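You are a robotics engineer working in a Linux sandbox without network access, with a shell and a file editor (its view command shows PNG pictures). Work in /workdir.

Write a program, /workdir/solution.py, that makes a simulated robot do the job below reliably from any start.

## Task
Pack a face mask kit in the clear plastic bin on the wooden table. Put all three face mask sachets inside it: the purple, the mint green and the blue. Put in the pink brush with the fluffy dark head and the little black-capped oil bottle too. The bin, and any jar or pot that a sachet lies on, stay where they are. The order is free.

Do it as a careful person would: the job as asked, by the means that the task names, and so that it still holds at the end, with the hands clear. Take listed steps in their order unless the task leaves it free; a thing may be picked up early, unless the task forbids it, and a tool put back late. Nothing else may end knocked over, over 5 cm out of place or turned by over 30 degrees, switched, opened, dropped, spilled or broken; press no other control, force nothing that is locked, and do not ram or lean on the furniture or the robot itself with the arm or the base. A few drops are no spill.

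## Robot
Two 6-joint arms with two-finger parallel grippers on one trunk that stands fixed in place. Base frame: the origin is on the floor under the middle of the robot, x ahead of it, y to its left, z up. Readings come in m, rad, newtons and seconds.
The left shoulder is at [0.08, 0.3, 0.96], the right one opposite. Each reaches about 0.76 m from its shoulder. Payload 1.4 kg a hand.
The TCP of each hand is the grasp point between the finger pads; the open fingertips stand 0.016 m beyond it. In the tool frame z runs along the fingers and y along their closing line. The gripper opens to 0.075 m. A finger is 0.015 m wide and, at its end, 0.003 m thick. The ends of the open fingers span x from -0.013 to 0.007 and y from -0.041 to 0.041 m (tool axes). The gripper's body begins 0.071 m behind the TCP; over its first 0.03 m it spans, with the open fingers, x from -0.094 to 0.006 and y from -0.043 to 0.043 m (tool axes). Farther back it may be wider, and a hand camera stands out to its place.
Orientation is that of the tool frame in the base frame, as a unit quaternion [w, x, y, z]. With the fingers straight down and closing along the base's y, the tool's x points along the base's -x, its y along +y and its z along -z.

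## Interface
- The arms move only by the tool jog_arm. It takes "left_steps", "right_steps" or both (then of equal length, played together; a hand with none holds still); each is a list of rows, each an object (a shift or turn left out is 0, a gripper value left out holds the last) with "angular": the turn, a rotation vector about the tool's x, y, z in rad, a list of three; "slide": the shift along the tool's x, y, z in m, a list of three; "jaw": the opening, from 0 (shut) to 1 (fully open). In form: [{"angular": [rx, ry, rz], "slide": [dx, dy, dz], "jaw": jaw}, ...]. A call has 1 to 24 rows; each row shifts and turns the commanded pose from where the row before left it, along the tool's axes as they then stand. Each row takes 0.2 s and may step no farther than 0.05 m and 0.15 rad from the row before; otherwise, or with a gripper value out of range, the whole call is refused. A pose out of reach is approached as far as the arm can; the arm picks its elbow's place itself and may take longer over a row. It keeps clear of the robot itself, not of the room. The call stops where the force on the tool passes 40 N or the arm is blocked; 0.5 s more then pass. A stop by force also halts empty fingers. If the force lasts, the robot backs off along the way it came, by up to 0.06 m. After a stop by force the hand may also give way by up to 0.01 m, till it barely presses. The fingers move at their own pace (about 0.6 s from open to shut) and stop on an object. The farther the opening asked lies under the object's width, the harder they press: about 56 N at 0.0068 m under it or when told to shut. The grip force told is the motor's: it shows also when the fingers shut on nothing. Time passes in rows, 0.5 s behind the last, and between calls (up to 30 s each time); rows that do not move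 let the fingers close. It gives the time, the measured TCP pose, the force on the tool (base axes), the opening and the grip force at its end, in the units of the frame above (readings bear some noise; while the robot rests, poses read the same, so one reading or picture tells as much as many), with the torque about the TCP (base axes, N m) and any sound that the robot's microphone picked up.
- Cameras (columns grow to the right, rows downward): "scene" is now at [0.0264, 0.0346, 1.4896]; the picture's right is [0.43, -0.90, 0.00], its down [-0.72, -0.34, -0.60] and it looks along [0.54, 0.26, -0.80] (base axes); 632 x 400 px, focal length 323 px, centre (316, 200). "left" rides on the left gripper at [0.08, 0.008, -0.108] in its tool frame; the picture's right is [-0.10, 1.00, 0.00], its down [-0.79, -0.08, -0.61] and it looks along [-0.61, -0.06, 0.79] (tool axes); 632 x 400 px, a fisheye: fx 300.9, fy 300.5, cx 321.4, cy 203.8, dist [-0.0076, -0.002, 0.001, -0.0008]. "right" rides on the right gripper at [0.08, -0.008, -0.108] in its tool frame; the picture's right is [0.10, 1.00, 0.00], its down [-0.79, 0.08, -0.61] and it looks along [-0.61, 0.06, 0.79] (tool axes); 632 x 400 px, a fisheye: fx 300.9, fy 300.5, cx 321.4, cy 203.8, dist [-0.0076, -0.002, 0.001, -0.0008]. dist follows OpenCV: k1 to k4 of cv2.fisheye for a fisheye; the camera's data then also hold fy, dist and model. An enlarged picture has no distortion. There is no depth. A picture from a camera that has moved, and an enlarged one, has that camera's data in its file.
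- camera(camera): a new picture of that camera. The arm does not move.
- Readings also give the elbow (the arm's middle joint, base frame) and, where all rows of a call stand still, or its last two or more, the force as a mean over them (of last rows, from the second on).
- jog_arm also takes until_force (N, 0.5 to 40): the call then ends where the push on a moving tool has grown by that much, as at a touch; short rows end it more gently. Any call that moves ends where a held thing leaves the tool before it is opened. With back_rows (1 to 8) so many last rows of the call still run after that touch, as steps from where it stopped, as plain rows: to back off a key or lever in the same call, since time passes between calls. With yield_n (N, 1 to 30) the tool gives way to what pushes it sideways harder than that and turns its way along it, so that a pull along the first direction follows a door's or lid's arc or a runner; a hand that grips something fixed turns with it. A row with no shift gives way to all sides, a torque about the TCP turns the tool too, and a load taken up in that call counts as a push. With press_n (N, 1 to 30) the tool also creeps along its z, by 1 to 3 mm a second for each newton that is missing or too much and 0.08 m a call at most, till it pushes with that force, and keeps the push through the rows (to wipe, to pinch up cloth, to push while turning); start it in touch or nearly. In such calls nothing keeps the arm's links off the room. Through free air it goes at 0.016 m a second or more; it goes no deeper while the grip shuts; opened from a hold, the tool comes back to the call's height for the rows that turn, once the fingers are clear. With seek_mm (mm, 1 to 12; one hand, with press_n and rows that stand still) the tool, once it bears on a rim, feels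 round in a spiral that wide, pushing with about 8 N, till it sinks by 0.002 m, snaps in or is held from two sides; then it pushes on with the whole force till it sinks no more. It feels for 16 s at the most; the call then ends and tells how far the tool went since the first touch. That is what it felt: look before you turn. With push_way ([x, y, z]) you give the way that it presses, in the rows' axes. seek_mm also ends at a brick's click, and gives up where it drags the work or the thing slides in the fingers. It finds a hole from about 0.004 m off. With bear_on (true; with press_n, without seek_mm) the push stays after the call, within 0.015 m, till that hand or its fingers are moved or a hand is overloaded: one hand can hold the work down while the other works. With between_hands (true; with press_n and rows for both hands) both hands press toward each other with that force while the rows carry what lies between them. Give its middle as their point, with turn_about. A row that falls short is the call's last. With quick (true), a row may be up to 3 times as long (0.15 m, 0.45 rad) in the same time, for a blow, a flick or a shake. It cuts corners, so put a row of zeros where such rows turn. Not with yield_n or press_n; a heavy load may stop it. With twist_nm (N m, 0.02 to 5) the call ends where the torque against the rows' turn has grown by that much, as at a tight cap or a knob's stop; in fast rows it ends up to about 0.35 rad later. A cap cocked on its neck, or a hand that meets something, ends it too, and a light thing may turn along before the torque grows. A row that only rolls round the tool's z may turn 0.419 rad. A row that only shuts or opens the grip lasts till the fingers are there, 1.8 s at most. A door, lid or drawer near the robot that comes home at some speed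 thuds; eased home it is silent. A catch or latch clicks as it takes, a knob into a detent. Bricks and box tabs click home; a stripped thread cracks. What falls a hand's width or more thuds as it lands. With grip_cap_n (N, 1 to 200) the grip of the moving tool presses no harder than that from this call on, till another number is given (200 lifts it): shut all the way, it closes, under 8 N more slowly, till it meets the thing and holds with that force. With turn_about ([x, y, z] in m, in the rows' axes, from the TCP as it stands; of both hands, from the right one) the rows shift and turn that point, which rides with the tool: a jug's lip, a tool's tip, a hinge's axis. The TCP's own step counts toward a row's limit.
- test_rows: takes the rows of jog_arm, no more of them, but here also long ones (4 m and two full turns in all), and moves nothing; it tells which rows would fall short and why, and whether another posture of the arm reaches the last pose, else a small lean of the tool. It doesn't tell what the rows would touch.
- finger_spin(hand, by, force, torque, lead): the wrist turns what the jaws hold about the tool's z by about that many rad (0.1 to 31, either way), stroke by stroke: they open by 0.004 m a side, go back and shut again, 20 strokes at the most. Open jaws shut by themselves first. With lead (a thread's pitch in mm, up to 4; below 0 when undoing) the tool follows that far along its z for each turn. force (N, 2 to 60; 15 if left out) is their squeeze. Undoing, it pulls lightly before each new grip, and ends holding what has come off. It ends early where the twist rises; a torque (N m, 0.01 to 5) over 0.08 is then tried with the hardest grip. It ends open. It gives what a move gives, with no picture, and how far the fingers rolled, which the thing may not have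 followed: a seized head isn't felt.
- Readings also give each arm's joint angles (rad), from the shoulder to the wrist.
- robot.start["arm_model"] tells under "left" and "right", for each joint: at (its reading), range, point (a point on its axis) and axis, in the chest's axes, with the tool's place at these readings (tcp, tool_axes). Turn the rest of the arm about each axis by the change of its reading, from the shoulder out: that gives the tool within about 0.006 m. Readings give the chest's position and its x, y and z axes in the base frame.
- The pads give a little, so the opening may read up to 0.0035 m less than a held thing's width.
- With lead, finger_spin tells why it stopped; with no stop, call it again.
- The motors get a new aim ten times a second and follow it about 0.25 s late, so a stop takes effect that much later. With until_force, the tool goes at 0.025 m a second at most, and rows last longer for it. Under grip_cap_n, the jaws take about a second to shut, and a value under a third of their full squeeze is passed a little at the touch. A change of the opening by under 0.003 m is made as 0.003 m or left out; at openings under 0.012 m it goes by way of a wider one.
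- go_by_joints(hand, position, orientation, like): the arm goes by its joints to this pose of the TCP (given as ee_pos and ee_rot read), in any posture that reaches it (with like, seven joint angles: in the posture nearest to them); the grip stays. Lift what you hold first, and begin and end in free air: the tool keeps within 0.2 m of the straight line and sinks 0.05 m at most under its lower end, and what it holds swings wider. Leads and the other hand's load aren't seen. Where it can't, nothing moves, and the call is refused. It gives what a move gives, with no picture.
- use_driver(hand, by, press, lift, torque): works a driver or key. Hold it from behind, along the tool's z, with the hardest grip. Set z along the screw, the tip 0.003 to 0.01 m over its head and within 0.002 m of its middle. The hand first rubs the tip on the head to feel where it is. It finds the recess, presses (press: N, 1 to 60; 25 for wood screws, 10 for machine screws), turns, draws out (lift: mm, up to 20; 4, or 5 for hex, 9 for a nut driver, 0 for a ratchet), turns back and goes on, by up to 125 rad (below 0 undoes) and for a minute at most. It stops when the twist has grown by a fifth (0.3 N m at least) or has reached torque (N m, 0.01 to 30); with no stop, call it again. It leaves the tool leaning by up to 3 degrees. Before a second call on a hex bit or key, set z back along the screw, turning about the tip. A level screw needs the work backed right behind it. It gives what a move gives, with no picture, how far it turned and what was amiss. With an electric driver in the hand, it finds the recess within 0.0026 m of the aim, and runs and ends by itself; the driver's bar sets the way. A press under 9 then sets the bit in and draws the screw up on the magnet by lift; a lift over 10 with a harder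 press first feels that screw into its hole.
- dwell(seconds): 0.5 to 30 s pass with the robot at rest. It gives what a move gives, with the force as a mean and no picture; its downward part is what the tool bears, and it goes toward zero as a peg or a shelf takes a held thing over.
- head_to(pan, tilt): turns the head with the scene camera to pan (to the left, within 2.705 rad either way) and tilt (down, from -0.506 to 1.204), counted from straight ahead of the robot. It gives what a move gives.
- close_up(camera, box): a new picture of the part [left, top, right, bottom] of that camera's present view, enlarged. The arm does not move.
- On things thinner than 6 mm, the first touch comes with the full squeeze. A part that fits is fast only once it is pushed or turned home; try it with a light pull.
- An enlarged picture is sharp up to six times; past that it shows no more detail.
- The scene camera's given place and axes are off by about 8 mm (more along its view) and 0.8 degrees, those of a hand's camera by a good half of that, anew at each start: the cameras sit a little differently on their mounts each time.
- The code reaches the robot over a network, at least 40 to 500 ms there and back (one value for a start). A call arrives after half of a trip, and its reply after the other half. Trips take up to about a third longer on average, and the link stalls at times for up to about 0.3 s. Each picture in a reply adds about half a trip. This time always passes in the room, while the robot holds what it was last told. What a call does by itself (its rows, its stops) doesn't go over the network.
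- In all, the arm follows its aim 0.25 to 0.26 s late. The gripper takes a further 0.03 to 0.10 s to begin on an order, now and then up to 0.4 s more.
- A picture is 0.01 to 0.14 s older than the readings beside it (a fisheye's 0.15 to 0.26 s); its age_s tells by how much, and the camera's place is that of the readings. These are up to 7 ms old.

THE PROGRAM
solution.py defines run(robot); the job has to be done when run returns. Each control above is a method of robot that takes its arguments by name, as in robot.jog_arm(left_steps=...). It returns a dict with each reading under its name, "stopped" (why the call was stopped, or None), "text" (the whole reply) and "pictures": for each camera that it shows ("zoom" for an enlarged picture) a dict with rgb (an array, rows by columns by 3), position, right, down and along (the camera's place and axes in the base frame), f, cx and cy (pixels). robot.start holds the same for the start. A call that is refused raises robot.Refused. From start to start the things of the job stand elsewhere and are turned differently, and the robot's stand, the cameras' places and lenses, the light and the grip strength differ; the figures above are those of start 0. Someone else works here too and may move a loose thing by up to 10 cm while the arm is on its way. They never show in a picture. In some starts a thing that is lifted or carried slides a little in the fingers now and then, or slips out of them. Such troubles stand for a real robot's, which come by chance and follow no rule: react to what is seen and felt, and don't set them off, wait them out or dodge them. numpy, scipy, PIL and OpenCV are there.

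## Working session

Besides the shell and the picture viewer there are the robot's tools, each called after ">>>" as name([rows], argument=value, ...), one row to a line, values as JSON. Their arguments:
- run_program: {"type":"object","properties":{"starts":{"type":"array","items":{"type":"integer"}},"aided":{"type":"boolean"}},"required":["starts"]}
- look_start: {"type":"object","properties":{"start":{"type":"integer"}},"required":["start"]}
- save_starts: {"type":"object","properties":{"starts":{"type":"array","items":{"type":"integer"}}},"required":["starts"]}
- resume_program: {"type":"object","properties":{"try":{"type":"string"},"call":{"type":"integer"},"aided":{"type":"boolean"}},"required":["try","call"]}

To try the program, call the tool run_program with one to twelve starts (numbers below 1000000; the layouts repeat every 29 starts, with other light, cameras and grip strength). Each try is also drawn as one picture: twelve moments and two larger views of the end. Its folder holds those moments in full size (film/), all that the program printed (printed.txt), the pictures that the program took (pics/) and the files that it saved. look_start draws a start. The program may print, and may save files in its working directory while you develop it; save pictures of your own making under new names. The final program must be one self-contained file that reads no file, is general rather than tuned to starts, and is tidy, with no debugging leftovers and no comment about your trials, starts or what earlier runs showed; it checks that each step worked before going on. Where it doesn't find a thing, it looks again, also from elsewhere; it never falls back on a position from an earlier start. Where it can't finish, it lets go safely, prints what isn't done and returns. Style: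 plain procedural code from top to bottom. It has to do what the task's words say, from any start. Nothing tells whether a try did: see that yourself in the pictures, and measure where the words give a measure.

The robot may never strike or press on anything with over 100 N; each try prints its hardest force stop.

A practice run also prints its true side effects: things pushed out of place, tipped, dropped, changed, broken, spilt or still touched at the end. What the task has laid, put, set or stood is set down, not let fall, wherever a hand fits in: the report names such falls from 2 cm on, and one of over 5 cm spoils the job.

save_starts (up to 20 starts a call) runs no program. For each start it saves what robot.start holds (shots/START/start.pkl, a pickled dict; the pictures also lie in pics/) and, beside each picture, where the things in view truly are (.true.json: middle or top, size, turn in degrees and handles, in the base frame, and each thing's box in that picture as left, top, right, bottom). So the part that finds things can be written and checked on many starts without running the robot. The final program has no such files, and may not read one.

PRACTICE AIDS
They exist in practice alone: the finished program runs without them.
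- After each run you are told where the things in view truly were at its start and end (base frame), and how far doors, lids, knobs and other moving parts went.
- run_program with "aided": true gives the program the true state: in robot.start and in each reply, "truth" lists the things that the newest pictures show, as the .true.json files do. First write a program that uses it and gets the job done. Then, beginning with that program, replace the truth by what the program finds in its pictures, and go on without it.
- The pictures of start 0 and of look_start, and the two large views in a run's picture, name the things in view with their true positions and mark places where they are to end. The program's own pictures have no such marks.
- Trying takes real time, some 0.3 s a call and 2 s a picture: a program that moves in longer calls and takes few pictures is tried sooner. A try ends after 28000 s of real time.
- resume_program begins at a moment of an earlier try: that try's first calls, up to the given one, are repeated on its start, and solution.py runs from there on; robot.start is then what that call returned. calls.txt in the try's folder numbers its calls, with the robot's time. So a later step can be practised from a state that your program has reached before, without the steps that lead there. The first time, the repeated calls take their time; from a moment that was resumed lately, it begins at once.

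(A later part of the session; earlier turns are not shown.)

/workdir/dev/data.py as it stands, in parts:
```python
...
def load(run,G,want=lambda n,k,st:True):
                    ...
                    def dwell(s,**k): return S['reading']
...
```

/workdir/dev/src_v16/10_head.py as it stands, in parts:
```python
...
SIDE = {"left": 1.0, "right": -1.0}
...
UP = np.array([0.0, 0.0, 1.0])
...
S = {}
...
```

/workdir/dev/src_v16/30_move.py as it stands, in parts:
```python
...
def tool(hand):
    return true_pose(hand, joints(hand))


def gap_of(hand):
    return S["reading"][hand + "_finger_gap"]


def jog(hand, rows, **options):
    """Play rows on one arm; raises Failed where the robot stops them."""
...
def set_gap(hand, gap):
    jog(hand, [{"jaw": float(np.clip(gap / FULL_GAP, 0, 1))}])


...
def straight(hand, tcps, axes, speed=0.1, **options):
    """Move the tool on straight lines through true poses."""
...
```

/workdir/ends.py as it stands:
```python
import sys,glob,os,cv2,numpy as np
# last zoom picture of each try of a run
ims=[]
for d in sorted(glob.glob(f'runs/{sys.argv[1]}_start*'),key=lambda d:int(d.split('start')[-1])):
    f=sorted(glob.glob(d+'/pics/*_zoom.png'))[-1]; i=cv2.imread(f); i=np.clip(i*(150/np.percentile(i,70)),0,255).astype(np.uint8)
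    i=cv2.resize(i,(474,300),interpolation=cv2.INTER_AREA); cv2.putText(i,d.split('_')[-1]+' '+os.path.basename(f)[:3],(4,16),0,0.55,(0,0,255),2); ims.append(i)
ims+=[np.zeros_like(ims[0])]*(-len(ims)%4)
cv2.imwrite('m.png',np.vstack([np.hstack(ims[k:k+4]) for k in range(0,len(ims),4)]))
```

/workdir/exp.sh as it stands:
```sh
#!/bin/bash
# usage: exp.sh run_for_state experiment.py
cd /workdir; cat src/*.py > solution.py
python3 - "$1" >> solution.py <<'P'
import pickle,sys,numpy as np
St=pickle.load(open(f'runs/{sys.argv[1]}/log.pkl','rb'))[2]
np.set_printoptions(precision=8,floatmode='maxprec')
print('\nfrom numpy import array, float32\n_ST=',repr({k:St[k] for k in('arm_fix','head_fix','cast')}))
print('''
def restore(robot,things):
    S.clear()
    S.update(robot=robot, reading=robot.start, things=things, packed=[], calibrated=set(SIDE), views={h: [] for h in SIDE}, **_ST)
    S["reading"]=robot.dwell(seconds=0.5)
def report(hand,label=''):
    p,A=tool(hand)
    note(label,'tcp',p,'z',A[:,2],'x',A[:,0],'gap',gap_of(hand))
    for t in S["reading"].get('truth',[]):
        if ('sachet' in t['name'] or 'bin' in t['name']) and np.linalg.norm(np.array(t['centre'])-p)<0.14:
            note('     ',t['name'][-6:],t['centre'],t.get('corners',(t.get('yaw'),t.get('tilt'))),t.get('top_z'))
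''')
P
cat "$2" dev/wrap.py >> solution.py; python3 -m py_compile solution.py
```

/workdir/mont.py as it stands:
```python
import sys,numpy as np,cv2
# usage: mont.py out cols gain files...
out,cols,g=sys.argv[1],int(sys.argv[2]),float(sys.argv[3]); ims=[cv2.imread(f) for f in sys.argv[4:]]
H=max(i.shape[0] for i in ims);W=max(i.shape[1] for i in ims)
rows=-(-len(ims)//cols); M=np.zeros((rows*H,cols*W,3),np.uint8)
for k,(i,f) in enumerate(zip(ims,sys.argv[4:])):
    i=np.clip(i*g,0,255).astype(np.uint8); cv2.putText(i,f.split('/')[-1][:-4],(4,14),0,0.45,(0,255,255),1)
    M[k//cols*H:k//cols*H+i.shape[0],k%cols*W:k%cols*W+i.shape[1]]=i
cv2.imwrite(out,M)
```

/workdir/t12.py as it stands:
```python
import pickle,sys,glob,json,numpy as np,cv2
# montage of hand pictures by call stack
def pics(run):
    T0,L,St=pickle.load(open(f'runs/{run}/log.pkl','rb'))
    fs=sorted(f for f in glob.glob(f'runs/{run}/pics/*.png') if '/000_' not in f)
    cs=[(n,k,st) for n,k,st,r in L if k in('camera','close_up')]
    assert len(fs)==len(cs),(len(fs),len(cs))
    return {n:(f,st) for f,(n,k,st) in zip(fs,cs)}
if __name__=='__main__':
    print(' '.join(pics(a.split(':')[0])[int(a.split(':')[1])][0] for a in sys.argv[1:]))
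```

>>> run_program(starts=[1029,2056,2998,4005], aided=true)

```text
start 1029: the program ran to its end; ended at 466 s after 250 calls; force stops 0; side effects: face mask sachet was let fall 2 cm into its place; picture: runs/017_start1029/film.png
truly, at the start (base frame, m): face mask sachet middle [0.61, -0.016, 0.855], turned -90.0 degrees; clear organiser bin middle [0.61, 0.202, 0.837], turned 172.0 degrees; face mask sachet middle [0.71, 0.394, 0.897], turned -90.0 degrees; face mask sachet middle [0.53, 0.444, 0.855], turned -90.0 degrees; makeup brush middle [0.36, 0.553, 0.816], turned -82.0 degrees; oil dropper bottle middle [0.42, 0.014, 0.84], turned -90.0 degrees; lid middle [0.53, 0.444, 0.848], turned -90.0 degrees; face cream jar middle [0.53, 0.444, 0.825], turned -90.0 degrees; lid middle [0.42, 0.014, 0.874], turned -90.0 degrees; cotton bud pot middle [0.71, 0.394, 0.847], turned -90.0 degrees; clay mask jar middle [0.61, -0.016, 0.825], turned -90.0 degrees
truly, at the end (base frame, m): face mask sachet middle [0.615, 0.217, 0.815]; clear organiser bin middle [0.613, 0.203, 0.837], turned 171.0 degrees; face mask sachet middle [0.612, 0.196, 0.81]; face mask sachet middle [0.621, 0.248, 0.811]; makeup brush middle [0.626, 0.191, 0.824], turned 118.0 degrees; oil dropper bottle middle [0.562, 0.193, 0.827], turned -174.0 degrees
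truly, parts that move: dial turns from 0 (shut) to 355 (open) degrees: 0 at the start, 0 to 0 on the way, 0 at the end
not packed: ['bottle']

start 2056: the program ran to its end; ended at 468 s after 229 calls; force stops 0; side effects: none; picture: runs/017_start2056/film.png
truly, at the start (base frame, m): face mask sachet middle [0.61, 0.042, 0.855], turned -90.0 degrees; clear organiser bin middle [0.554, 0.319, 0.837], turned -5.0 degrees; face mask sachet middle [0.71, 0.452, 0.897], turned -90.0 degrees; face mask sachet middle [0.53, 0.502, 0.855], turned -90.0 degrees; makeup brush middle [0.414, 0.465, 0.816], turned 84.0 degrees; oil dropper bottle middle [0.42, 0.072, 0.84], turned -90.0 degrees; lid middle [0.42, 0.072, 0.874], turned -90.0 degrees; face cream jar middle [0.53, 0.502, 0.825], turned -90.0 degrees; clay mask jar middle [0.61, 0.042, 0.825], turned -90.0 degrees; cotton bud pot middle [0.71, 0.452, 0.847], turned -90.0 degrees
truly, at the end (base frame, m): face mask sachet middle [0.55, 0.33, 0.815]; clear organiser bin middle [0.554, 0.319, 0.837], turned -4.0 degrees; face mask sachet middle [0.55, 0.33, 0.815]; face mask sachet middle [0.549, 0.311, 0.813]; makeup brush middle [0.547, 0.313, 0.825], turned 91.0 degrees; oil dropper bottle middle [0.606, 0.35, 0.826], turned 9.0 degrees; lid middle [0.531, 0.502, 0.848], turned -90.0 degrees
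truly, parts that move: dial turns from 0 (shut) to 355 (open) degrees: 0 at the start, 0 to 0 on the way, 0 at the end
not packed: []

start 2998: the program ran to its end; ended at 420 s after 205 calls; force stops 0; side effects: none; picture: runs/017_start2998/film.png
truly, at the start (base frame, m): face mask sachet middle [0.66, -0.018, 0.855], turned -90.0 degrees; clear organiser bin middle [0.469, 0.212, 0.837], turned 176.0 degrees; face mask sachet middle [0.76, 0.392, 0.897], turned -90.0 degrees; face mask sachet middle [0.58, 0.442, 0.855], turned -90.0 degrees; makeup brush middle [0.478, 0.461, 0.816], turned -68.0 degrees; oil dropper bottle middle [0.47, 0.012, 0.84], turned -90.0 degrees; lid middle [0.58, 0.442, 0.848], turned -90.0 degrees; face cream jar middle [0.58, 0.442, 0.825], turned -90.0 degrees; lid middle [0.47, 0.012, 0.874], turned -90.0 degrees; cotton bud pot middle [0.76, 0.392, 0.847], turned -90.0 degrees; clay mask jar middle [0.66, -0.018, 0.825], turned -90.0 degrees
truly, at the end (base frame, m): face mask sachet middle [0.482, 0.223, 0.818]; clear organiser bin middle [0.469, 0.212, 0.837], turned 176.0 degrees; face mask sachet middle [0.482, 0.206, 0.818]; face mask sachet middle [0.482, 0.224, 0.817]; makeup brush middle [0.475, 0.194, 0.846], turned -114.0 degrees; oil dropper bottle middle [0.458, 0.234, 0.829], turned 171.0 degrees
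truly, parts that move: dial turns from 0 (shut) to 355 (open) degrees: 0 at the start, 0 to 0 on the way, 0 at the end
not packed: []

start 4005: the program ran to its end; ended at 368 s after 223 calls; force stops 0; side effects: none; picture: runs/017_start4005/film.png
truly, at the start (base frame, m): face mask sachet middle [0.66, -0.049, 0.855], turned -90.0 degrees; clear organiser bin middle [0.541, 0.164, 0.837], turned -160.0 degrees; face mask sachet middle [0.76, 0.361, 0.897], turned -90.0 degrees; face mask sachet middle [0.58, 0.411, 0.855], turned -90.0 degrees; makeup brush middle [0.464, 0.383, 0.816], turned 124.0 degrees; oil dropper bottle middle [0.47, -0.019, 0.84], turned -90.0 degrees; lid middle [0.58, 0.411, 0.848], turned -90.0 degrees; face cream jar middle [0.58, 0.411, 0.825], turned -90.0 degrees; lid middle [0.47, -0.019, 0.874], turned -90.0 degrees; clay mask jar middle [0.66, -0.049, 0.825], turned -90.0 degrees; cotton bud pot middle [0.76, 0.361, 0.847], turned -90.0 degrees
truly, at the end (base frame, m): face mask sachet middle [0.548, 0.137, 0.816]; clear organiser bin middle [0.541, 0.164, 0.837], turned -160.0 degrees; face mask sachet middle [0.549, 0.138, 0.816]; face mask sachet middle [0.549, 0.137, 0.816]; makeup brush middle [0.523, 0.164, 0.833], turned 121.0 degrees; oil dropper bottle middle [0.538, 0.217, 0.825], turned -136.0 degrees; dial middle [0.05, -0.72, 0.868], turned to 0.0 degrees (shut 0.0, open 355.0)
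truly, parts that move: dial turns from 0 (shut) to 355 (open) degrees: 0 at the start, 0 to 0 on the way, 0 at the end
not packed: []
```

```bash
cd /workdir && python3 ends.py 017 ; for r in 1029 2056 2998 4005; do echo == $r; grep -h "FAILED\|make_way\|floor_change\|^cpu" runs/017_start$r/log.txt | cut -c1-150; done; python3 tr3.py 017_start4005 | cut -c1-170 | tail -62
```

```text
== 1029
#95 floor_change [] 0.52
#124 floor_change [] 0.9859
#149 make_way ['purple'] True
#178 floor_change [] 1.
cpu 104.7 fix {left:[-0.0224 -0.0045 -0.002  -0.0334 -0.0788  0.0546 -0.016   0.0196 -0.0015 -0.001   0.0008 -0.0096 -0.0023  0.0135  0.0025], right:[
== 2056
#94 floor_change [] 1.
#123 floor_change [] 0.9953
#148 make_way ['purple'] True
#174 floor_change [] 1.
cpu 85.31 fix {left:[-0.006   0.0117  0.0098 -0.0056 -0.0165 -0.0389 -0.0025 -0.0014  0.0092 -0.0062 -0.0019 -0.007  -0.0128  0.0037  0.0114], right:[
== 2998
#94 floor_change [] 1.
#121 floor_change [] 1.
#148 floor_change [] 1.
cpu 70.35 fix {left:[ 0.0046 -0.0014 -0.0171 -0.0349  0.0237 -0.0407 -0.0214 -0.0075  0.      0.0004 -0.0023  0.0006 -0.0051  0.0012  0.0023], right:[
== 4005
#91 floor_change [] 1.
#120 floor_change [] 1.
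#149 floor_change [] 1.
cpu 71.36 fix {left:[0.0116 0.0007 0.0102 0.0241 0.0264 0.0261 0.0103 0.0037 0.0022 0.0009 0.003  0.005  0.0121 0.0056 0.0029], right:[-0.0129 -0.0008
79 carry>swing      tcp(-6,-19,251) g1.8 | sac(12,-4,193) top266
80 settle>straight  tcp(-5,-20,245) g1.8 | sac(15,-6,186) top258
81 settle>straight  tcp(-6,-21,240) g1.8 | sac(14,-9,182) top253
82 >g>bin_stayed>hand_picture tcp(-6,-21,240) g1.8 | sac(15,-9,182) top253
84 sachet>straight  tcp(-7,-22,183) g1.8 | sac(14,-9,124) top195
85 sachet>straight  tcp(22,0,138) g1.8 | sac(48,3,79) top151
86 sachet>straight  tcp(-47,1,49) g1.8 | sac(2,6,19) top63
87 het>lay_sachet>set_gap>jog tcp(-47,1,47) g16.1 | sac(11,2,14) top48
88 sachet>straight  tcp(-51,-1,160) g15.9 | sac(10,1,3) top7
107 carry>swing      tcp(-8,-21,245) g1.8 | sac(9,-8,185) top259 sac(10,1,3) top7
108 settle>straight  tcp(-6,-22,246) g1.8 | sac(13,-9,188) top260 sac(10,1,3) top7
109 settle>straight  tcp(-6,-20,243) g1.8 | sac(13,-8,185) top258 sac(10,1,3) top7
112 sachet>straight  tcp(-5,-18,182) g1.8 | sac(12,-7,122) top195 sac(10,1,3) top7
113 sachet>straight  tcp(18,-0,142) g1.8 | sac(39,5,83) top156 sac(10,1,3) top7
114 sachet>straight  tcp(-44,1,54) g1.8 | sac(4,5,23) top68 sac(10,1,3) top7
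115 settle>straight  tcp(-46,0,46) g1.8 | sac(3,4,19) top61 sac(10,1,3) top7
116 het>lay_sachet>set_gap>jog tcp(-47,-0,47) g16.1 | sac(9,3,19) top57 sac(10,1,3) top7
117 sachet>straight  tcp(-44,14,128) g15.9 | sac(10,1,7) top10 sac(10,1,3) top6
136 carry>swing      tcp(-5,-18,255) g1.8 | sac(16,-11,194) top268 sac(10,1,7) top10 sac(10,1,3) top6
137 carry>swing      tcp(-6,-19,256) g1.8 | sac(16,-12,194) top267 sac(10,1,7) top10 sac(10,1,3) top6
138 settle>straight  tcp(-7,-22,241) g1.8 | sac(14,-18,179) top252 sac(10,1,7) top10 sac(10,1,3) top6
139 >g>bin_stayed>hand_picture tcp(-7,-22,241) g1.8 | sac(14,-17,179) top252 sac(10,1,7) top10 sac(10,1,3) top6
141 sachet>straight  tcp(-7,-21,175) g1.8 | sac(15,-15,112) top185 sac(10,1,7) top10 sac(10,1,3) top6
142 sachet>straight  tcp(17,4,152) g1.8 | sac(39,4,88) top162 sac(10,1,7) top10 sac(10,1,3) top6
143 sachet>straight  tcp(-44,1,58) g1.8 | sac(5,-2,26) top69 sac(5,0,7) top10 sac(7,1,3) top6
144 settle>straight  tcp(-47,0,54) g1.8 | sac(4,-1,24) top65 sac(5,0,7) top10 sac(7,1,3) top6
145 het>lay_sachet>set_gap>jog tcp(-47,0,53) g15.9 | sac(7,-1,25) top63 sac(5,0,7) top10 sac(7,1,3) top6
146 sachet>straight  tcp(-42,20,127) g15.9 | sac(7,-1,11) top13 sac(5,0,7) top9 sac(7,1,3) top5
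166 carry>swing      tcp(-3,-2,171) g13.1 | sac(7,-1,11) top13 sac(5,0,7) top9 sac(7,1,3) top5  br(-4,-1,169) t2
167 settle>straight  tcp(-0,1,161) g13.1 | sac(7,-1,11) top13 sac(5,0,7) top9 sac(7,1,3) top5  br(-2,2,160) t1
171 d_down>straight  tcp(2,4,61) g13.1 | sac(7,-1,11) top13 sac(5,0,7) top9 sac(7,1,3) top5  br(2,5,59) t2
172 settle>straight  tcp(1,0,54) g13.1 | sac(7,-1,11) top13 sac(5,0,7) top9 sac(7,1,3) top5  br(-0,2,52) t1
173 d_down>straight  tcp(1,0,37) g13.1 | sac(7,-1,11) top13 sac(5,0,7) top9 sac(7,1,3) top5  br(1,2,36) t1
174 set_solid_down>set_gap>jog tcp(0,1,36) g25.1 | sac(6,-1,10) top12 sac(5,0,6) top8 sac(7,1,3) top4  br(5,-5,27) t32
175 d_down>straight  tcp(-1,-1,148) g25.1 | sac(6,-1,10) top12 sac(5,0,6) top8 sac(7,1,3) top5  br(6,-5,26) t36
207 carry>swing      tcp(1,-1,182) g31.1 | sac(6,-1,10) top12 sac(5,0,6) top8 sac(7,1,3) top5  br(6,-5,26) t36 bot(2,-2,182) t1
208 settle>straight  tcp(2,0,186) g31.1 | sac(6,-1,10) top12 sac(5,0,6) top8 sac(7,1,3) top5  br(6,-5,26) t36 bot(2,-1,185) t1
212 d_down>straight  tcp(2,0,77) g31.1 | sac(6,-1,10) top12 sac(5,0,6) top8 sac(7,1,3) top5  br(6,-5,26) t36 bot(2,0,76) t1
213 settle>straight  tcp(2,-0,77) g31.1 | sac(6,-1,10) top12 sac(5,0,6) top8 sac(7,1,3) top5  br(6,-5,26) t36 bot(1,1,76) t1
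214 settle>straight  tcp(1,-1,80) g31.1 | sac(6,-1,10) top12 sac(5,0,6) top8 sac(7,1,3) top5  br(6,-5,26) t36 bot(1,-1,78) t1
215 d_down>straight  tcp(3,0,71) g31.1 | sac(6,-1,10) top12 sac(5,0,6) top8 sac(7,1,3) top5  br(6,-5,26) t36 bot(3,1,71) t1
216 d_down>straight  tcp(4,1,69) g31.1 | sac(6,-1,11) top20 sac(6,-0,8) top18 sac(6,-0,5) top18  br(7,-6,24) t41 bot(5,1,68) t1
217 set_solid_down>set_gap>jog tcp(5,1,70) g46.0 | sac(12,-1,14) top30 sac(11,-1,13) top31 sac(12,-0,12) top30  br(12,-30,36) t78 bot(-50,5,32) t119
218 d_down>straight  tcp(2,0,178) g46.0 | sac(25,-3,13) top31 sac(25,-3,13) top30 sac(25,-2,12) top29  br(-11,-18,29) t22 bot(-50,17,22) t104
219 park>swing       | sac(26,-2,13) top32 sac(26,-2,13) top31 sac(26,-1,13) top30  br(-6,-18,30) t22 bot(-50,16,22) t105
220 run>g>survey>aim_head | sac(26,-2,13) top31 sac(26,-2,13) top30 sac(26,-1,13) top29  br(-6,-17,30) t22 bot(-51,15,22) t105
222 run>g>survey>zoom | sac(27,-2,13) top31 sac(26,-2,13) top30 sac(27,-1,13) top30  br(-6,-17,30) t22 bot(-51,15,22) t104
223 place_bin>measure_bin>zoom | sac(28,-3,13) top32 sac(27,-1,13) top31 sac(27,-1,13) top30  br(-6,-17,30) t22 bot(-51,14,22) t104
```

View /workdir/m.png

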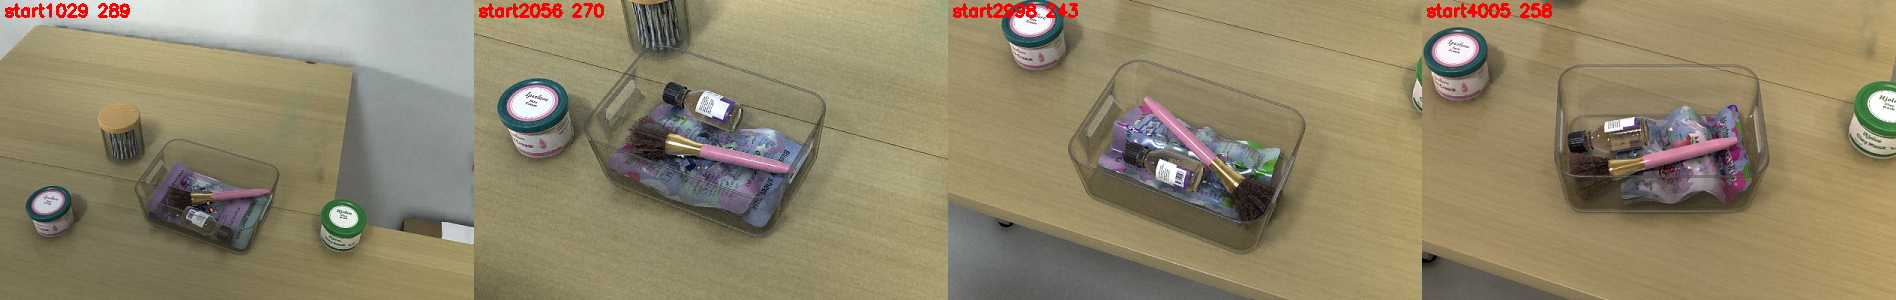

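```bash
cd /workdir && for r in 1029 2056 2998 4005; do echo == $r; awk '/take_solid \[.brush/{f=1} f' runs/017_start$r/log.txt | grep "see_solid\|survey\|FAILED" | cut -c1-120 | head -8; python3 tr3.py 017_start$r | grep " br(" | sed 's/sac([-0-9,]*) //g' | cut -c1-130 | tail -19 | grep -v "carry>\|survey\|measure"; done
```

```text
== 1029
#208 see_solid ['brush'] (0.9949, ([0.6247 0.2174 0.8238], [-0.2016  0.9795  0.065 ]))
#208 see_solid ['bottle'] (0.4009, ([0.6609 0.4271 0.8298], [ 0.4656 -0.885   0.    ]))
#208 see_solid ['bottle'] (0.9479, ([ 0.4048 -0.075   0.8415], [0. 0. 1.]))
#209 see_solid ['bottle'] (0.9459, ([ 0.4042 -0.0755  0.8415], [0. 0. 1.]))
#209 survey [] ()
#211 see_solid ['brush'] (0.9868, ([0.625  0.2169 0.8238], [-0.1967  0.9805  0.065 ]))
#211 see_solid ['bottle'] (0.4183, ([0.6342 0.0031 0.8298], [-0.9989  0.0459  0.    ]))
#211 see_solid ['bottle'] (0.9422, ([ 0.4044 -0.0752  0.8415], [0. 0. 1.]))
226 settle>straight  tcp(2,-29,186) g30.2 | top16 BIN(-1,3,34)t0 top11 top7  br(1,16,26) t24 bot(0,-30,188) t1
229 d_down>straight  tcp(-1,-21,96) g30.2 | top16 BIN(-1,3,34)t0 top11 top7  br(1,16,26) t24 bot(-4,-24,99) t1
230 settle>straight  tcp(0,-29,79) g30.2 | top16 BIN(-1,3,34)t0 top11 top7  br(1,16,26) t24 bot(-5,-31,82) t1
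231 d_down>straight  tcp(-1,-29,58) g30.2 | top16 BIN(-1,3,34)t0 top11 top7  br(1,16,26) t24 bot(-5,-31,62) t0
232 set_solid_down>set_gap>jog tcp(-1,-28,59) g46.2 | top27 BIN(-1,3,34)t0 top13 top14  br(10,-1,21) t129 bot(-1,-50,54) t14
233 d_down>straight  tcp(-0,-27,169) g46.2 | top28 BIN(-1,3,34)t0 top18 top17  br(15,4,26) t100 bot(28,-47,24) t88
234 park>swing       | top29 BIN(-1,3,34)t0 top17 top16  br(18,-5,24) t120 bot(17,-46,23) t91
== 2056
#203 see_solid ['brush'] (0.9947, ([0.5492 0.3203 0.8238], [0.5381 0.8429 0.065 ]))
#203 see_solid ['bottle'] (0.4011, ([0.7066 0.4628 0.8298], [-0.7628 -0.6466  0.    ]))
#203 see_solid ['bottle'] (0.9725, ([ 0.4253 -0.0758  0.8415], [0. 0. 1.]))
#204 see_solid ['bottle'] (0.9587, ([ 0.4249 -0.0759  0.8415], [0. 0. 1.]))
#204 survey [] ()
#206 see_solid ['brush'] (0.9906, ([0.5491 0.3197 0.8238], [0.5467 0.8373 0.065 ]))
#206 see_solid ['bottle'] (0.3742, ([0.4979 0.481  0.8298], [0.987  0.1607 0.    ]))
#206 see_solid ['bottle'] (0.9654, ([ 0.4255 -0.0755  0.8415], [0. 0. 1.]))
189 settle>straight  tcp(-2,-1,164) g13.3 | top14 top10 top5  br(-4,1,161) t18
193 d_down>straight  tcp(-2,-5,64) g13.3 | top14 top10 top5  br(-5,-4,62) t17
194 settle>straight  tcp(-2,1,54) g13.3 | top14 top10 top5  br(-6,1,51) t18
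197 d_down>straight  tcp(-0,-6,51) g13.3 | top14 top10 top5  br(-5,-7,49) t17
198 d_down>straight  tcp(-1,-3,39) g13.3 | top14 top9 top5  br(-5,-2,36) t17
199 set_solid_down>set_gap>jog tcp(-1,-2,36) g25.3 | top14 top9 top5  br(-1,3,27) t7
219 settle>straight  tcp(-29,-32,187) g31.1 | top14 top9 top5  br(-1,3,27) t7 bot(-31,-30,186) t1
220 >g>bin_stayed>hand_picture tcp(-29,-32,187) g31.1 | top14 top9 top5  br(-1,3,27) t7 bot(-31,-30,187) t1
222 d_down>straight  tcp(-30,-36,96) g31.1 | top14 top9 top5  br(-1,3,27) t7 bot(-30,-35,97) t2
223 settle>straight  tcp(-29,-33,79) g31.1 | top14 top9 top5  br(-1,3,27) t7 bot(-30,-32,80) t1
224 d_down>straight  tcp(-31,-33,64) g31.1 | top14 top9 top5  br(-1,3,27) t7 bot(-30,-33,65) t1
225 set_solid_down>set_gap>jog tcp(-30,-33,63) g46.1 | top37 top27 top17  br(-27,-12,27) t85 bot(-25,-36,56) t13
226 d_down>straight  tcp(-30,-35,189) g46.1 | top29 top28 top24  br(-8,2,37) t10 bot(23,-49,26) t88
227 park>swing       | top28 top26 top22  br(-8,12,24) t136 bot(33,-49,24) t87
== 2998
#180 see_solid ['brush'] (0.9871, ([0.4777 0.2093 0.8238], [-0.435  -0.9004  0.065 ]))
#180 see_solid ['bottle'] (0.928, ([0.4554 0.008  0.8553], [0. 0. 1.]))
#180 see_solid ['bottle'] (0.9367, ([0.4645 0.0075 0.8415], [0. 0. 1.]))
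#181 see_solid ['bottle'] (0.9653, ([0.4645 0.0075 0.8415], [0. 0. 1.]))
#181 survey [] ()
#183 see_solid ['brush'] (0.9851, ([0.4779 0.209  0.8238], [-0.4291 -0.9033  0.065 ]))
#183 see_solid ['bottle'] (0.9251, ([0.4547 0.0077 0.8553], [0. 0. 1.]))
#183 see_solid ['bottle'] (0.9454, ([0.4651 0.007  0.8415], [0. 0. 1.]))
166 settle>straight  tcp(-40,26,168) g12.3 | top14 top8 top5  br(-5,17,164) t1
167 settle>straight  tcp(-38,27,168) g12.3 | top14 top8 top5  br(-2,18,164) t1
168 settle>straight  tcp(-37,28,165) g12.3 | top14 top8 top5  br(-2,18,160) t1
169 >g>bin_stayed>hand_picture tcp(-37,28,164) g12.3 | top14 top8 top5  br(-2,19,160) t1
172 d_down>straight  tcp(-35,31,64) g12.3 | top14 top8 top5  br(-1,21,60) t1
173 settle>straight  tcp(-37,27,57) g12.3 | top14 top8 top5  br(-2,17,53) t1
174 d_down>straight  tcp(-36,28,41) g12.3 | top14 top8 top4  br(-2,17,37) t1
175 set_solid_down>set_gap>jog tcp(-37,27,40) g25.2 | top13 top8 top4  br(-4,13,27) t19
198 d_down>straight  tcp(-0,-29,88) g31.1 | top13 top8 top4  br(-4,13,27) t19 bot(2,-29,88) t1
199 settle>straight  tcp(0,-31,77) g31.1 | top13 top8 top4  br(-4,13,27) t19 bot(1,-31,77) t1
200 d_down>straight  tcp(0,-27,61) g31.1 | top13 top8 top4  br(-4,13,27) t19 bot(1,-27,61) t0
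201 set_solid_down>set_gap>jog tcp(1,-27,61) g45.8 | top30 top28 top17  br(-14,4,28) t94 bot(-6,-32,52) t9
202 d_down>straight  tcp(-0,-29,176) g45.8 | top30 top30 top30  br(12,2,38) t73 bot(-16,-20,29) t94
203 park>swing       | top34 top32 top35  br(17,6,42) t17 bot(-21,-15,28) t92
== 4005
#178 see_solid ['brush'] (0.9035, ([0.5447 0.1615 0.8238], [-0.7892  0.6142  0.065 ]))
#178 see_solid ['bottle'] (0.9482, ([ 0.4619 -0.0147  0.8553], [0. 0. 1.]))
#178 see_solid ['bottle'] (0.9642, ([ 0.4715 -0.0162  0.8415], [0. 0. 1.]))
#179 see_solid ['bottle'] (0.9812, ([ 0.4716 -0.0154  0.8415], [0. 0. 1.]))
#179 survey [] ()
#181 see_solid ['brush'] (0.299, ([0.5397 0.3901 0.8238], [-0.4809  0.8768  0.065 ]))
#181 see_solid ['brush'] (0, None)
#181 see_solid ['bottle'] (0.9371, ([ 0.4619 -0.0148  0.8553], [0. 0. 1.]))
167 settle>straight  tcp(-0,1,161) g13.1 | top13 top9 top5  br(-2,2,160) t1
171 d_down>straight  tcp(2,4,61) g13.1 | top13 top9 top5  br(2,5,59) t2
172 settle>straight  tcp(1,0,54) g13.1 | top13 top9 top5  br(-0,2,52) t1
173 d_down>straight  tcp(1,0,37) g13.1 | top13 top9 top5  br(1,2,36) t1
174 set_solid_down>set_gap>jog tcp(0,1,36) g25.1 | top12 top8 top4  br(5,-5,27) t32
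175 d_down>straight  tcp(-1,-1,148) g25.1 | top12 top8 top5  br(6,-5,26) t36
208 settle>straight  tcp(2,0,186) g31.1 | top12 top8 top5  br(6,-5,26) t36 bot(2,-1,185) t1
212 d_down>straight  tcp(2,0,77) g31.1 | top12 top8 top5  br(6,-5,26) t36 bot(2,0,76) t1
213 settle>straight  tcp(2,-0,77) g31.1 | top12 top8 top5  br(6,-5,26) t36 bot(1,1,76) t1
214 settle>straight  tcp(1,-1,80) g31.1 | top12 top8 top5  br(6,-5,26) t36 bot(1,-1,78) t1
215 d_down>straight  tcp(3,0,71) g31.1 | top12 top8 top5  br(6,-5,26) t36 bot(3,1,71) t1
216 d_down>straight  tcp(4,1,69) g31.1 | top20 top18 top18  br(7,-6,24) t41 bot(5,1,68) t1
217 set_solid_down>set_gap>jog tcp(5,1,70) g46.0 | top30 top31 top30  br(12,-30,36) t78 bot(-50,5,32) t119
218 d_down>straight  tcp(2,0,178) g46.0 | top31 top30 top29  br(-11,-18,29) t22 bot(-50,17,22) t104
219 park>swing       | top32 top31 top30  br(-6,-18,30) t22 bot(-50,16,22) t105
```

```bash
cd /workdir && cat > dev/e20.tpl <<'P'

def truth(key):
    return [t for t in S["reading"].get('truth',[]) if key in t['name']]
def show(hand,label):
    b=truth('bottle'); 
    print(label,'tcp %.1f'%((tool(hand)[0][2]-0.803)*1e3),'gap %.1f'%(gap_of(hand)*1e3),'F %.1f'%S['reading'][hand+'_grip_force'],'bottle',b and (round((b[0]['centre'][2]-0.803)*1e3),b[0].get('tilt')),'tops',[round((t.get('top_z',0)-0.803)*1e3) for t in truth('sachet')])
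def run(robot):
    restore(robot,{})
    hand=min(SIDE,key=lambda h:tool(h)[0][2])
    show(hand,'start')
    if SQUEEZE: jog(hand,[{},{}],grip_cap_n=SQUEEZE); show(hand,'eased')
    for _ in range(25):
        z=(truth('bottle')[0]['centre'][2]-0.803)*1e3
        if z<=TARGET+0.5 or _*1.5>26: break
        a=tool(hand)[1]; jog(hand,[{'slide':(a.T@(-UP*0.0015)).tolist()}]); show(hand,'step')
    set_gap(hand,0.04); show(hand,'open')
    S['reading']=robot.dwell(seconds=1.5); show(hand,'wait')
    set_gap(hand,0.046); p,a=tool(hand); straight(hand,p+0.1*UP,a,0.07); show(hand,'up')
P
cat > mk20.sh <<'P'
#!/bin/bash
(echo "TARGET=$2; SQUEEZE=$3"; cat dev/e20.tpl) > dev/e20.py; ./exp.sh $1 dev/e20.py
P
chmod +x mk20.sh; ./mk20.sh 017_start2056 55 0
```

```text
(no output)
```

>>> resume_program(try="017_start2056", call=224, aided=true)

```text
start 2056: the program ran to its end; ended at 475 s after 13 calls; force stops 0; side effects: none; picture: runs/018_start2056/film.png
truly, at the start (base frame, m): face mask sachet middle [0.61, 0.042, 0.855], turned -90.0 degrees; clear organiser bin middle [0.554, 0.319, 0.837], turned -5.0 degrees; face mask sachet middle [0.71, 0.452, 0.897], turned -90.0 degrees; face mask sachet middle [0.53, 0.502, 0.855], turned -90.0 degrees; makeup brush middle [0.414, 0.465, 0.816], turned 84.0 degrees; oil dropper bottle middle [0.42, 0.072, 0.84], turned -90.0 degrees; lid middle [0.42, 0.072, 0.874], turned -90.0 degrees; face cream jar middle [0.53, 0.502, 0.825], turned -90.0 degrees; clay mask jar middle [0.61, 0.042, 0.825], turned -90.0 degrees; cotton bud pot middle [0.71, 0.452, 0.847], turned -90.0 degrees
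truly, at the end (base frame, m): face mask sachet middle [0.555, 0.329, 0.813]; clear organiser bin middle [0.554, 0.319, 0.837], turned -4.0 degrees; face mask sachet middle [0.555, 0.329, 0.809]; face mask sachet middle [0.553, 0.31, 0.806]; makeup brush middle [0.55, 0.318, 0.83], turned 57.0 degrees; oil dropper bottle middle [0.582, 0.286, 0.854], turned -94.0 degrees; lid middle [0.58, 0.285, 0.888], turned -94.0 degrees; cotton bud pot middle [0.71, 0.452, 0.847], turned -90.0 degrees; lid middle [0.531, 0.502, 0.848], turned -90.0 degrees; face cream jar middle [0.531, 0.502, 0.825], turned -90.0 degrees; lid middle [0.61, 0.042, 0.848], turned -90.0 degrees; clay mask jar middle [0.61, 0.042, 0.825], turned -90.0 degrees
start tcp 63.3 gap 31.1 F 38.7 bottle (65, 1) tops [14, 9, 5]
step tcp 63.6 gap 31.1 F 38.7 bottle (64, 1) tops [14, 9, 5]
step tcp 62.4 gap 31.1 F 38.6 bottle (63, 1) tops [14, 9, 5]
step tcp 61.1 gap 31.1 F 38.2 bottle (62, 1) tops [14, 9, 5]
step tcp 58.0 gap 31.1 F 38.3 bottle (60, 1) tops [14, 9, 5]
step tcp 56.0 gap 31.1 F 38.9 bottle (57, 1) tops [14, 9, 5]
step tcp 55.7 gap 31.1 F 38.2 bottle (57, 1) tops [14, 9, 5]
step tcp 54.2 gap 31.1 F 38.6 bottle (56, 1) tops [14, 9, 5]
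step tcp 51.8 gap 31.1 F 38.6 bottle (54, 1) tops [14, 9, 5]
open tcp 52.0 gap 40.1 F 0.1 bottle (51, 4) tops [14, 9, 5]
wait tcp 52.0 gap 40.1 F 0.2 bottle (51, 4) tops [14, 9, 5]
up tcp 136.8 gap 46.1 F 0.1 bottle (51, 4) tops [14, 9, 5]
```

```bash
cd /workdir && ./mk20.sh 017_start2056 40 1
```

```text
(no output)
```

>>> resume_program(try="017_start2056", call=224, aided=true)

```text
start 2056: the program ran to its end; ended at 492 s after 24 calls; force stops 0; side effects: none; picture: runs/019_start2056/film.png
truly, at the start (base frame, m): face mask sachet middle [0.61, 0.042, 0.855], turned -90.0 degrees; clear organiser bin middle [0.554, 0.319, 0.837], turned -5.0 degrees; face mask sachet middle [0.71, 0.452, 0.897], turned -90.0 degrees; face mask sachet middle [0.53, 0.502, 0.855], turned -90.0 degrees; makeup brush middle [0.414, 0.465, 0.816], turned 84.0 degrees; oil dropper bottle middle [0.42, 0.072, 0.84], turned -90.0 degrees; lid middle [0.42, 0.072, 0.874], turned -90.0 degrees; face cream jar middle [0.53, 0.502, 0.825], turned -90.0 degrees; clay mask jar middle [0.61, 0.042, 0.825], turned -90.0 degrees; cotton bud pot middle [0.71, 0.452, 0.847], turned -90.0 degrees
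truly, at the end (base frame, m): face mask sachet middle [0.542, 0.33, 0.834]; clear organiser bin middle [0.554, 0.319, 0.837], turned -4.0 degrees; face mask sachet middle [0.539, 0.331, 0.831]; face mask sachet middle [0.536, 0.314, 0.822]; makeup brush middle [0.582, 0.313, 0.819], turned 67.0 degrees; oil dropper bottle middle [0.599, 0.281, 0.843], turned -52.0 degrees; lid middle [0.599, 0.281, 0.877], turned -52.0 degrees; cotton bud pot middle [0.71, 0.452, 0.847], turned -90.0 degrees; lid middle [0.531, 0.502, 0.848], turned -90.0 degrees; face cream jar middle [0.531, 0.502, 0.825], turned -90.0 degrees; lid middle [0.61, 0.042, 0.848], turned -90.0 degrees; clay mask jar middle [0.61, 0.042, 0.825], turned -90.0 degrees
start tcp 63.3 gap 31.1 F 38.7 bottle (65, 1) tops [14, 9, 5]
eased tcp 63.3 gap 31.8 F 5.1 bottle (65, 1) tops [14, 9, 5]
step tcp 61.0 gap 31.8 F 5.0 bottle (62, 1) tops [14, 9, 5]
step tcp 60.0 gap 31.8 F 5.2 bottle (61, 1) tops [14, 9, 5]
step tcp 56.0 gap 31.8 F 5.1 bottle (58, 1) tops [14, 9, 5]
step tcp 55.2 gap 31.8 F 5.3 bottle (56, 1) tops [14, 9, 5]
step tcp 53.3 gap 31.8 F 5.6 bottle (54, 1) tops [14, 9, 5]
step tcp 51.4 gap 31.8 F 5.5 bottle (53, 1) tops [14, 9, 5]
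step tcp 51.5 gap 31.8 F 5.1 bottle (53, 1) tops [14, 9, 5]
step tcp 49.7 gap 31.8 F 5.1 bottle (51, 1) tops [14, 9, 5]
step tcp 50.7 gap 31.8 F 5.3 bottle (51, 1) tops [14, 9, 5]
step tcp 49.3 gap 31.8 F 5.3 bottle (51, 1) tops [14, 9, 5]
step tcp 49.3 gap 31.8 F 5.0 bottle (51, 1) tops [14, 9, 5]
step tcp 48.3 gap 31.8 F 5.4 bottle (50, 1) tops [14, 9, 5]
step tcp 49.7 gap 31.7 F 4.8 bottle (52, 1) tops [36, 26, 21]
step tcp 49.3 gap 31.7 F 4.7 bottle (52, 1) tops [52, 40, 36]
step tcp 48.6 gap 31.7 F 5.4 bottle (52, 1) tops [45, 38, 34]
step tcp 48.9 gap 31.7 F 5.1 bottle (52, 1) tops [57, 50, 45]
step tcp 49.3 gap 31.7 F 4.4 bottle (52, 2) tops [67, 55, 49]
step tcp 49.1 gap 31.7 F 5.6 bottle (52, 1) tops [66, 55, 49]
open tcp 42.3 gap 39.7 F 0.1 bottle (48, 20) tops [68, 55, 49]
wait tcp 41.3 gap 39.7 F 0.0 bottle (40, 0) tops [68, 56, 49]
up tcp 123.8 gap 45.7 F 0.0 bottle (40, 0) tops [75, 59, 51]
```

```bash
cd /workdir && cat > t18.py <<'P'
import pickle,sys,glob,numpy as np
for f in sorted(glob.glob('src/*.py')): exec(open(f).read())
for run in sorted(sum([glob.glob(f'runs/{p}_*') for p in sys.argv[1:]],[])):
    T0,L,St=pickle.load(open(run+'/log.pkl','rb')); S.update(St); z0=None; o=[]
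    for n,k,st,r in L:
        if 'left_joint angles' not in r: continue
        S['reading']=r; b=[t for t in r.get('truth',[]) if 'bottle' in t['name']]
        h=[h for h in SIDE if 0.028<gap_of(h)<0.034 and r[h+'_grip_force']>3 and b and np.linalg.norm(tool(h)[0]-b[0]['centre'])<0.03]
        if not h: z0=None; continue
        z=tool(h[0])[0][2]
        if 'shut' in st: z0=z; o.append(f'\n{run[5:]} {h[0][0]} take tcp {1e3*(z-0.8):.1f} true {1e3*(b[0]["centre"][2]-0.8):.0f}:')
        elif z0: o.append('%.0f@%.0f'%(1e3*(b[0]['centre'][2]-0.84-z+z0),1e3*(z-0.8)))
    print(' '.join(o),end='')
P
python3 t18.py 007 016 017
```

```text
016_start10 r take tcp 38.5 true 40: -0@152 -1@153 -1@189 -0@181 -1@176 -0@175 -0@78 0@54 -1@52
016_start11 l take tcp 40.4 true 40: -1@144 -1@145 1@185 0@180 0@180 1@86 0@77 1@56
016_start15 l take tcp 35.7 true 40: -1@162 -1@162 1@168 0@175 0@175 2@86 1@73 1@51
016_start2 r take tcp 37.4 true 40: -1@155 -0@156 0@184 -0@179 -1@176 -1@176 -0@80 0@75 0@51
016_start3 l take tcp 39.1 true 40: -0@156 -1@157 1@174 0@177 0@177 1@89 2@77 1@56 2@52
016_start4 l take tcp 37.3 true 40: 0@158 0@158 0@165 1@176 1@177 2@88 2@75 1@61 3@58 2@57 2@53
016_start5 l take tcp 40.4 true 40: -0@146 -0@146 2@190 3@179 2@180 3@82 3@77 2@56 3@51 3@51 3@52
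016_start9 l take tcp 37.8 true 40: -0@152 -1@153 2@188 3@175 3@175 2@76 2@56 2@51
017_start1029 r take tcp 37.0 true 40: 0@166 0@157 -0@164 1@70 1@56 0@57 2@41 
017_start1029 l take tcp 41.0 true 40: -1@151 4@186 3@189 3@189 4@99 4@82 5@61
017_start2056 l take tcp 40.1 true 40: -0@155 -1@179 -1@161 -2@162 -1@165 -0@74 -1@66 -1@64 -0@42 
017_start2056 l take tcp 43.0 true 40: 0@166 3@178 3@190 4@190 4@99 4@82 4@67
017_start2998 l take tcp 41.0 true 40: -1@153 0@190 0@190 1@91 1@80 1@64
017_start4005 l take tcp 41.5 true 40: 0@163 1@185 1@189 0@189 0@80 1@80 -0@83 1@74 1@72
```

```bash
cd /workdir && grep "plan_sachet\|take_sachet\|search_bin" runs/017_start1029/log.txt | head -7 | cut -c1-170; python3 tr3.py 017_start1029 78 95 c | cut -c1-200; python3 mont.py m.png 3 1.6 $(python3 - <<'P'
import sys; sys.path.insert(0,'.')
from t12 import pics
P=pics('017_start1029'); print(' '.join(P[n][0] for n in sorted(P) if 80<n<96))
P
)
```

```text
bash: warning: here-document at line 85 delimited by end-of-file (wanted `P')
bash: syntax error near unexpected token `'017_start1029'' while looking for matching `)'
bash: `=pics('017_start1029'); print(' '.join(P[n][0] for n in sorted(P) if 80<n<96))'
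```

View /workdir/m.png

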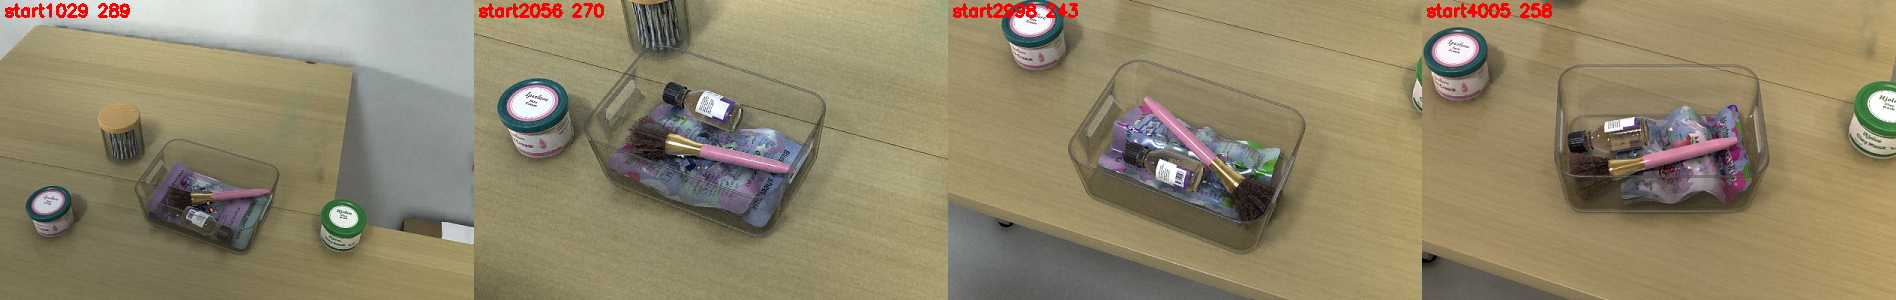

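```bash
cd /workdir && cat > pv.py <<'P'
# usage: pv.py RUN:lo-hi[:kind] ...   montage of the program's pictures
import sys,numpy as np,cv2
from t12 import pics
ims=[]
for a in sys.argv[1:]:
    a=a.split(':'); lo,hi=(map(int,(a[1].split('-')*2)[:2])); P=pics(a[0])
    for n in sorted(P):
        if lo<=n<=hi and (len(a)<3 or a[2] in P[n][0]):
            im=cv2.imread(P[n][0]); im=np.clip(im*min(2.0,190/np.percentile(im,95)),0,255).astype(np.uint8); im=cv2.resize(im,(632,400))
            cv2.putText(im,f'{a[0]} #{n}',(4,16),0,0.55,(0,255,255),2); ims.append(im)
c=min(3,len(ims))
while len(ims)%c: ims.append(ims[0]*0)
M=np.vstack([np.hstack(ims[i:i+c]) for i in range(0,len(ims),c)]); s=min(1,1500/M.shape[1]); cv2.imwrite('m.png',cv2.resize(M,None,fx=s,fy=s,interpolation=cv2.INTER_AREA))
P
grep "plan_sachet\|take_sachet\|search_bin" runs/017_start1029/log.txt | head -9 | cut -c1-170; python3 tr3.py 017_start1029 78 95 c | cut -c1-200; python3 pv.py 017_start1029:80-95
```

```text
#10 search_bin [] ([0.6063 0.2184 1.4475], [0.8189 0.8981 0.9427 0.9722])
#11 search_bin [] ([0.6061 0.2177 1.4474], [0.9145 0.943  0.9648 0.9824])
#67 search_bin [] ([0.606  0.2178 1.4455], [0.9037 0.9267 0.9664 0.9841])
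#69 plan_sachet ['blue'] (1.541, left, (0.5236, -1, 0), (0, 0.4363))
#79 take_sachet ['blue', 'left'] {name:blue, grip:(0.5212, -1, 0.001015)}
#83 search_bin [] ([0.7024 0.2833 1.6025], [0.1166 0.1735 0.2117 0.2615])
#84 search_bin [] ([0.6058 0.2178 1.4472], [0.7052 0.8299 0.944  0.9584])
#95 search_bin [] ([0.6093 0.2187 1.4317], [0.5117 0.909  0.9275 0.9709])
#97 search_bin [] ([0.6094 0.2187 1.4323], [0.4999 0.9097 0.923  0.9713])
80 carry>swing      tcp(-11,-22,256) g1.9 | sac(-1,7,191) top270 (-16,75,125)(-52,31,269)(5,-66,253)(41,-21,110)
81 settle>straight  tcp(-5,-21,242) g1.9 | sac(5,7,177) top255 (-7,75,109)(-45,33,253)(10,-64,240)(48,-24,96)
84 in_stayed>measure_bin>zoom tcp(-5,-21,242) g1.9 | sac(6,7,177) top255 (-6,75,110)(-44,33,254)(11,-65,240)(49,-23,96)
85 sachet>straight  tcp(-4,-20,175) g1.9 | sac(15,10,121) top190 (23,77,117)(-40,35,189)(8,-65,171)(63,-25,92)
86 sachet>straight  tcp(21,2,152) g1.9 | sac(24,22,98) top168 (-15,81,75)(15,-46,145)(50,-31,87)(37,85,75)
87 sachet>straight  tcp(-42,-3,40) g1.9 | sac(-46,7,20) top54 (-87,61,41)(-92,-49,23)(-8,-49,1)(-5,63,14)
88 settle>straight  tcp(-46,-4,36) g1.9 | sac(-48,6,18) top50 (-90,60,38)(-92,-51,21)(-8,-49,1)(-8,64,14)
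89 settle>straight  tcp(-46,-3,40) g1.9 | sac(-48,7,19) top53 (-90,61,38)(-93,-49,21)(-10,-47,1)(-8,65,14)
90 settle>straight  tcp(-46,-1,47) g1.9 | BIN(-1,3,34)t0 sac(-49,9,21) top59 (-91,64,39)(-94,-47,21)(-11,-45,1)(-9,66,13)
91 het>lay_sachet>set_gap>jog tcp(-46,2,49) g16.0 | BIN(-1,3,34)t0 sac(-41,5,12) top43 (-87,63,4)(-88,-51,4)(-1,-52,1)(1,61,2)
92 sachet>straight  tcp(-47,-33,115) g16.0 | BIN(-1,3,34)t0 sac(-44,5,4) top8 (-87,63,3)(-88,-51,4)(-1,-52,6)(0,62,6)
```

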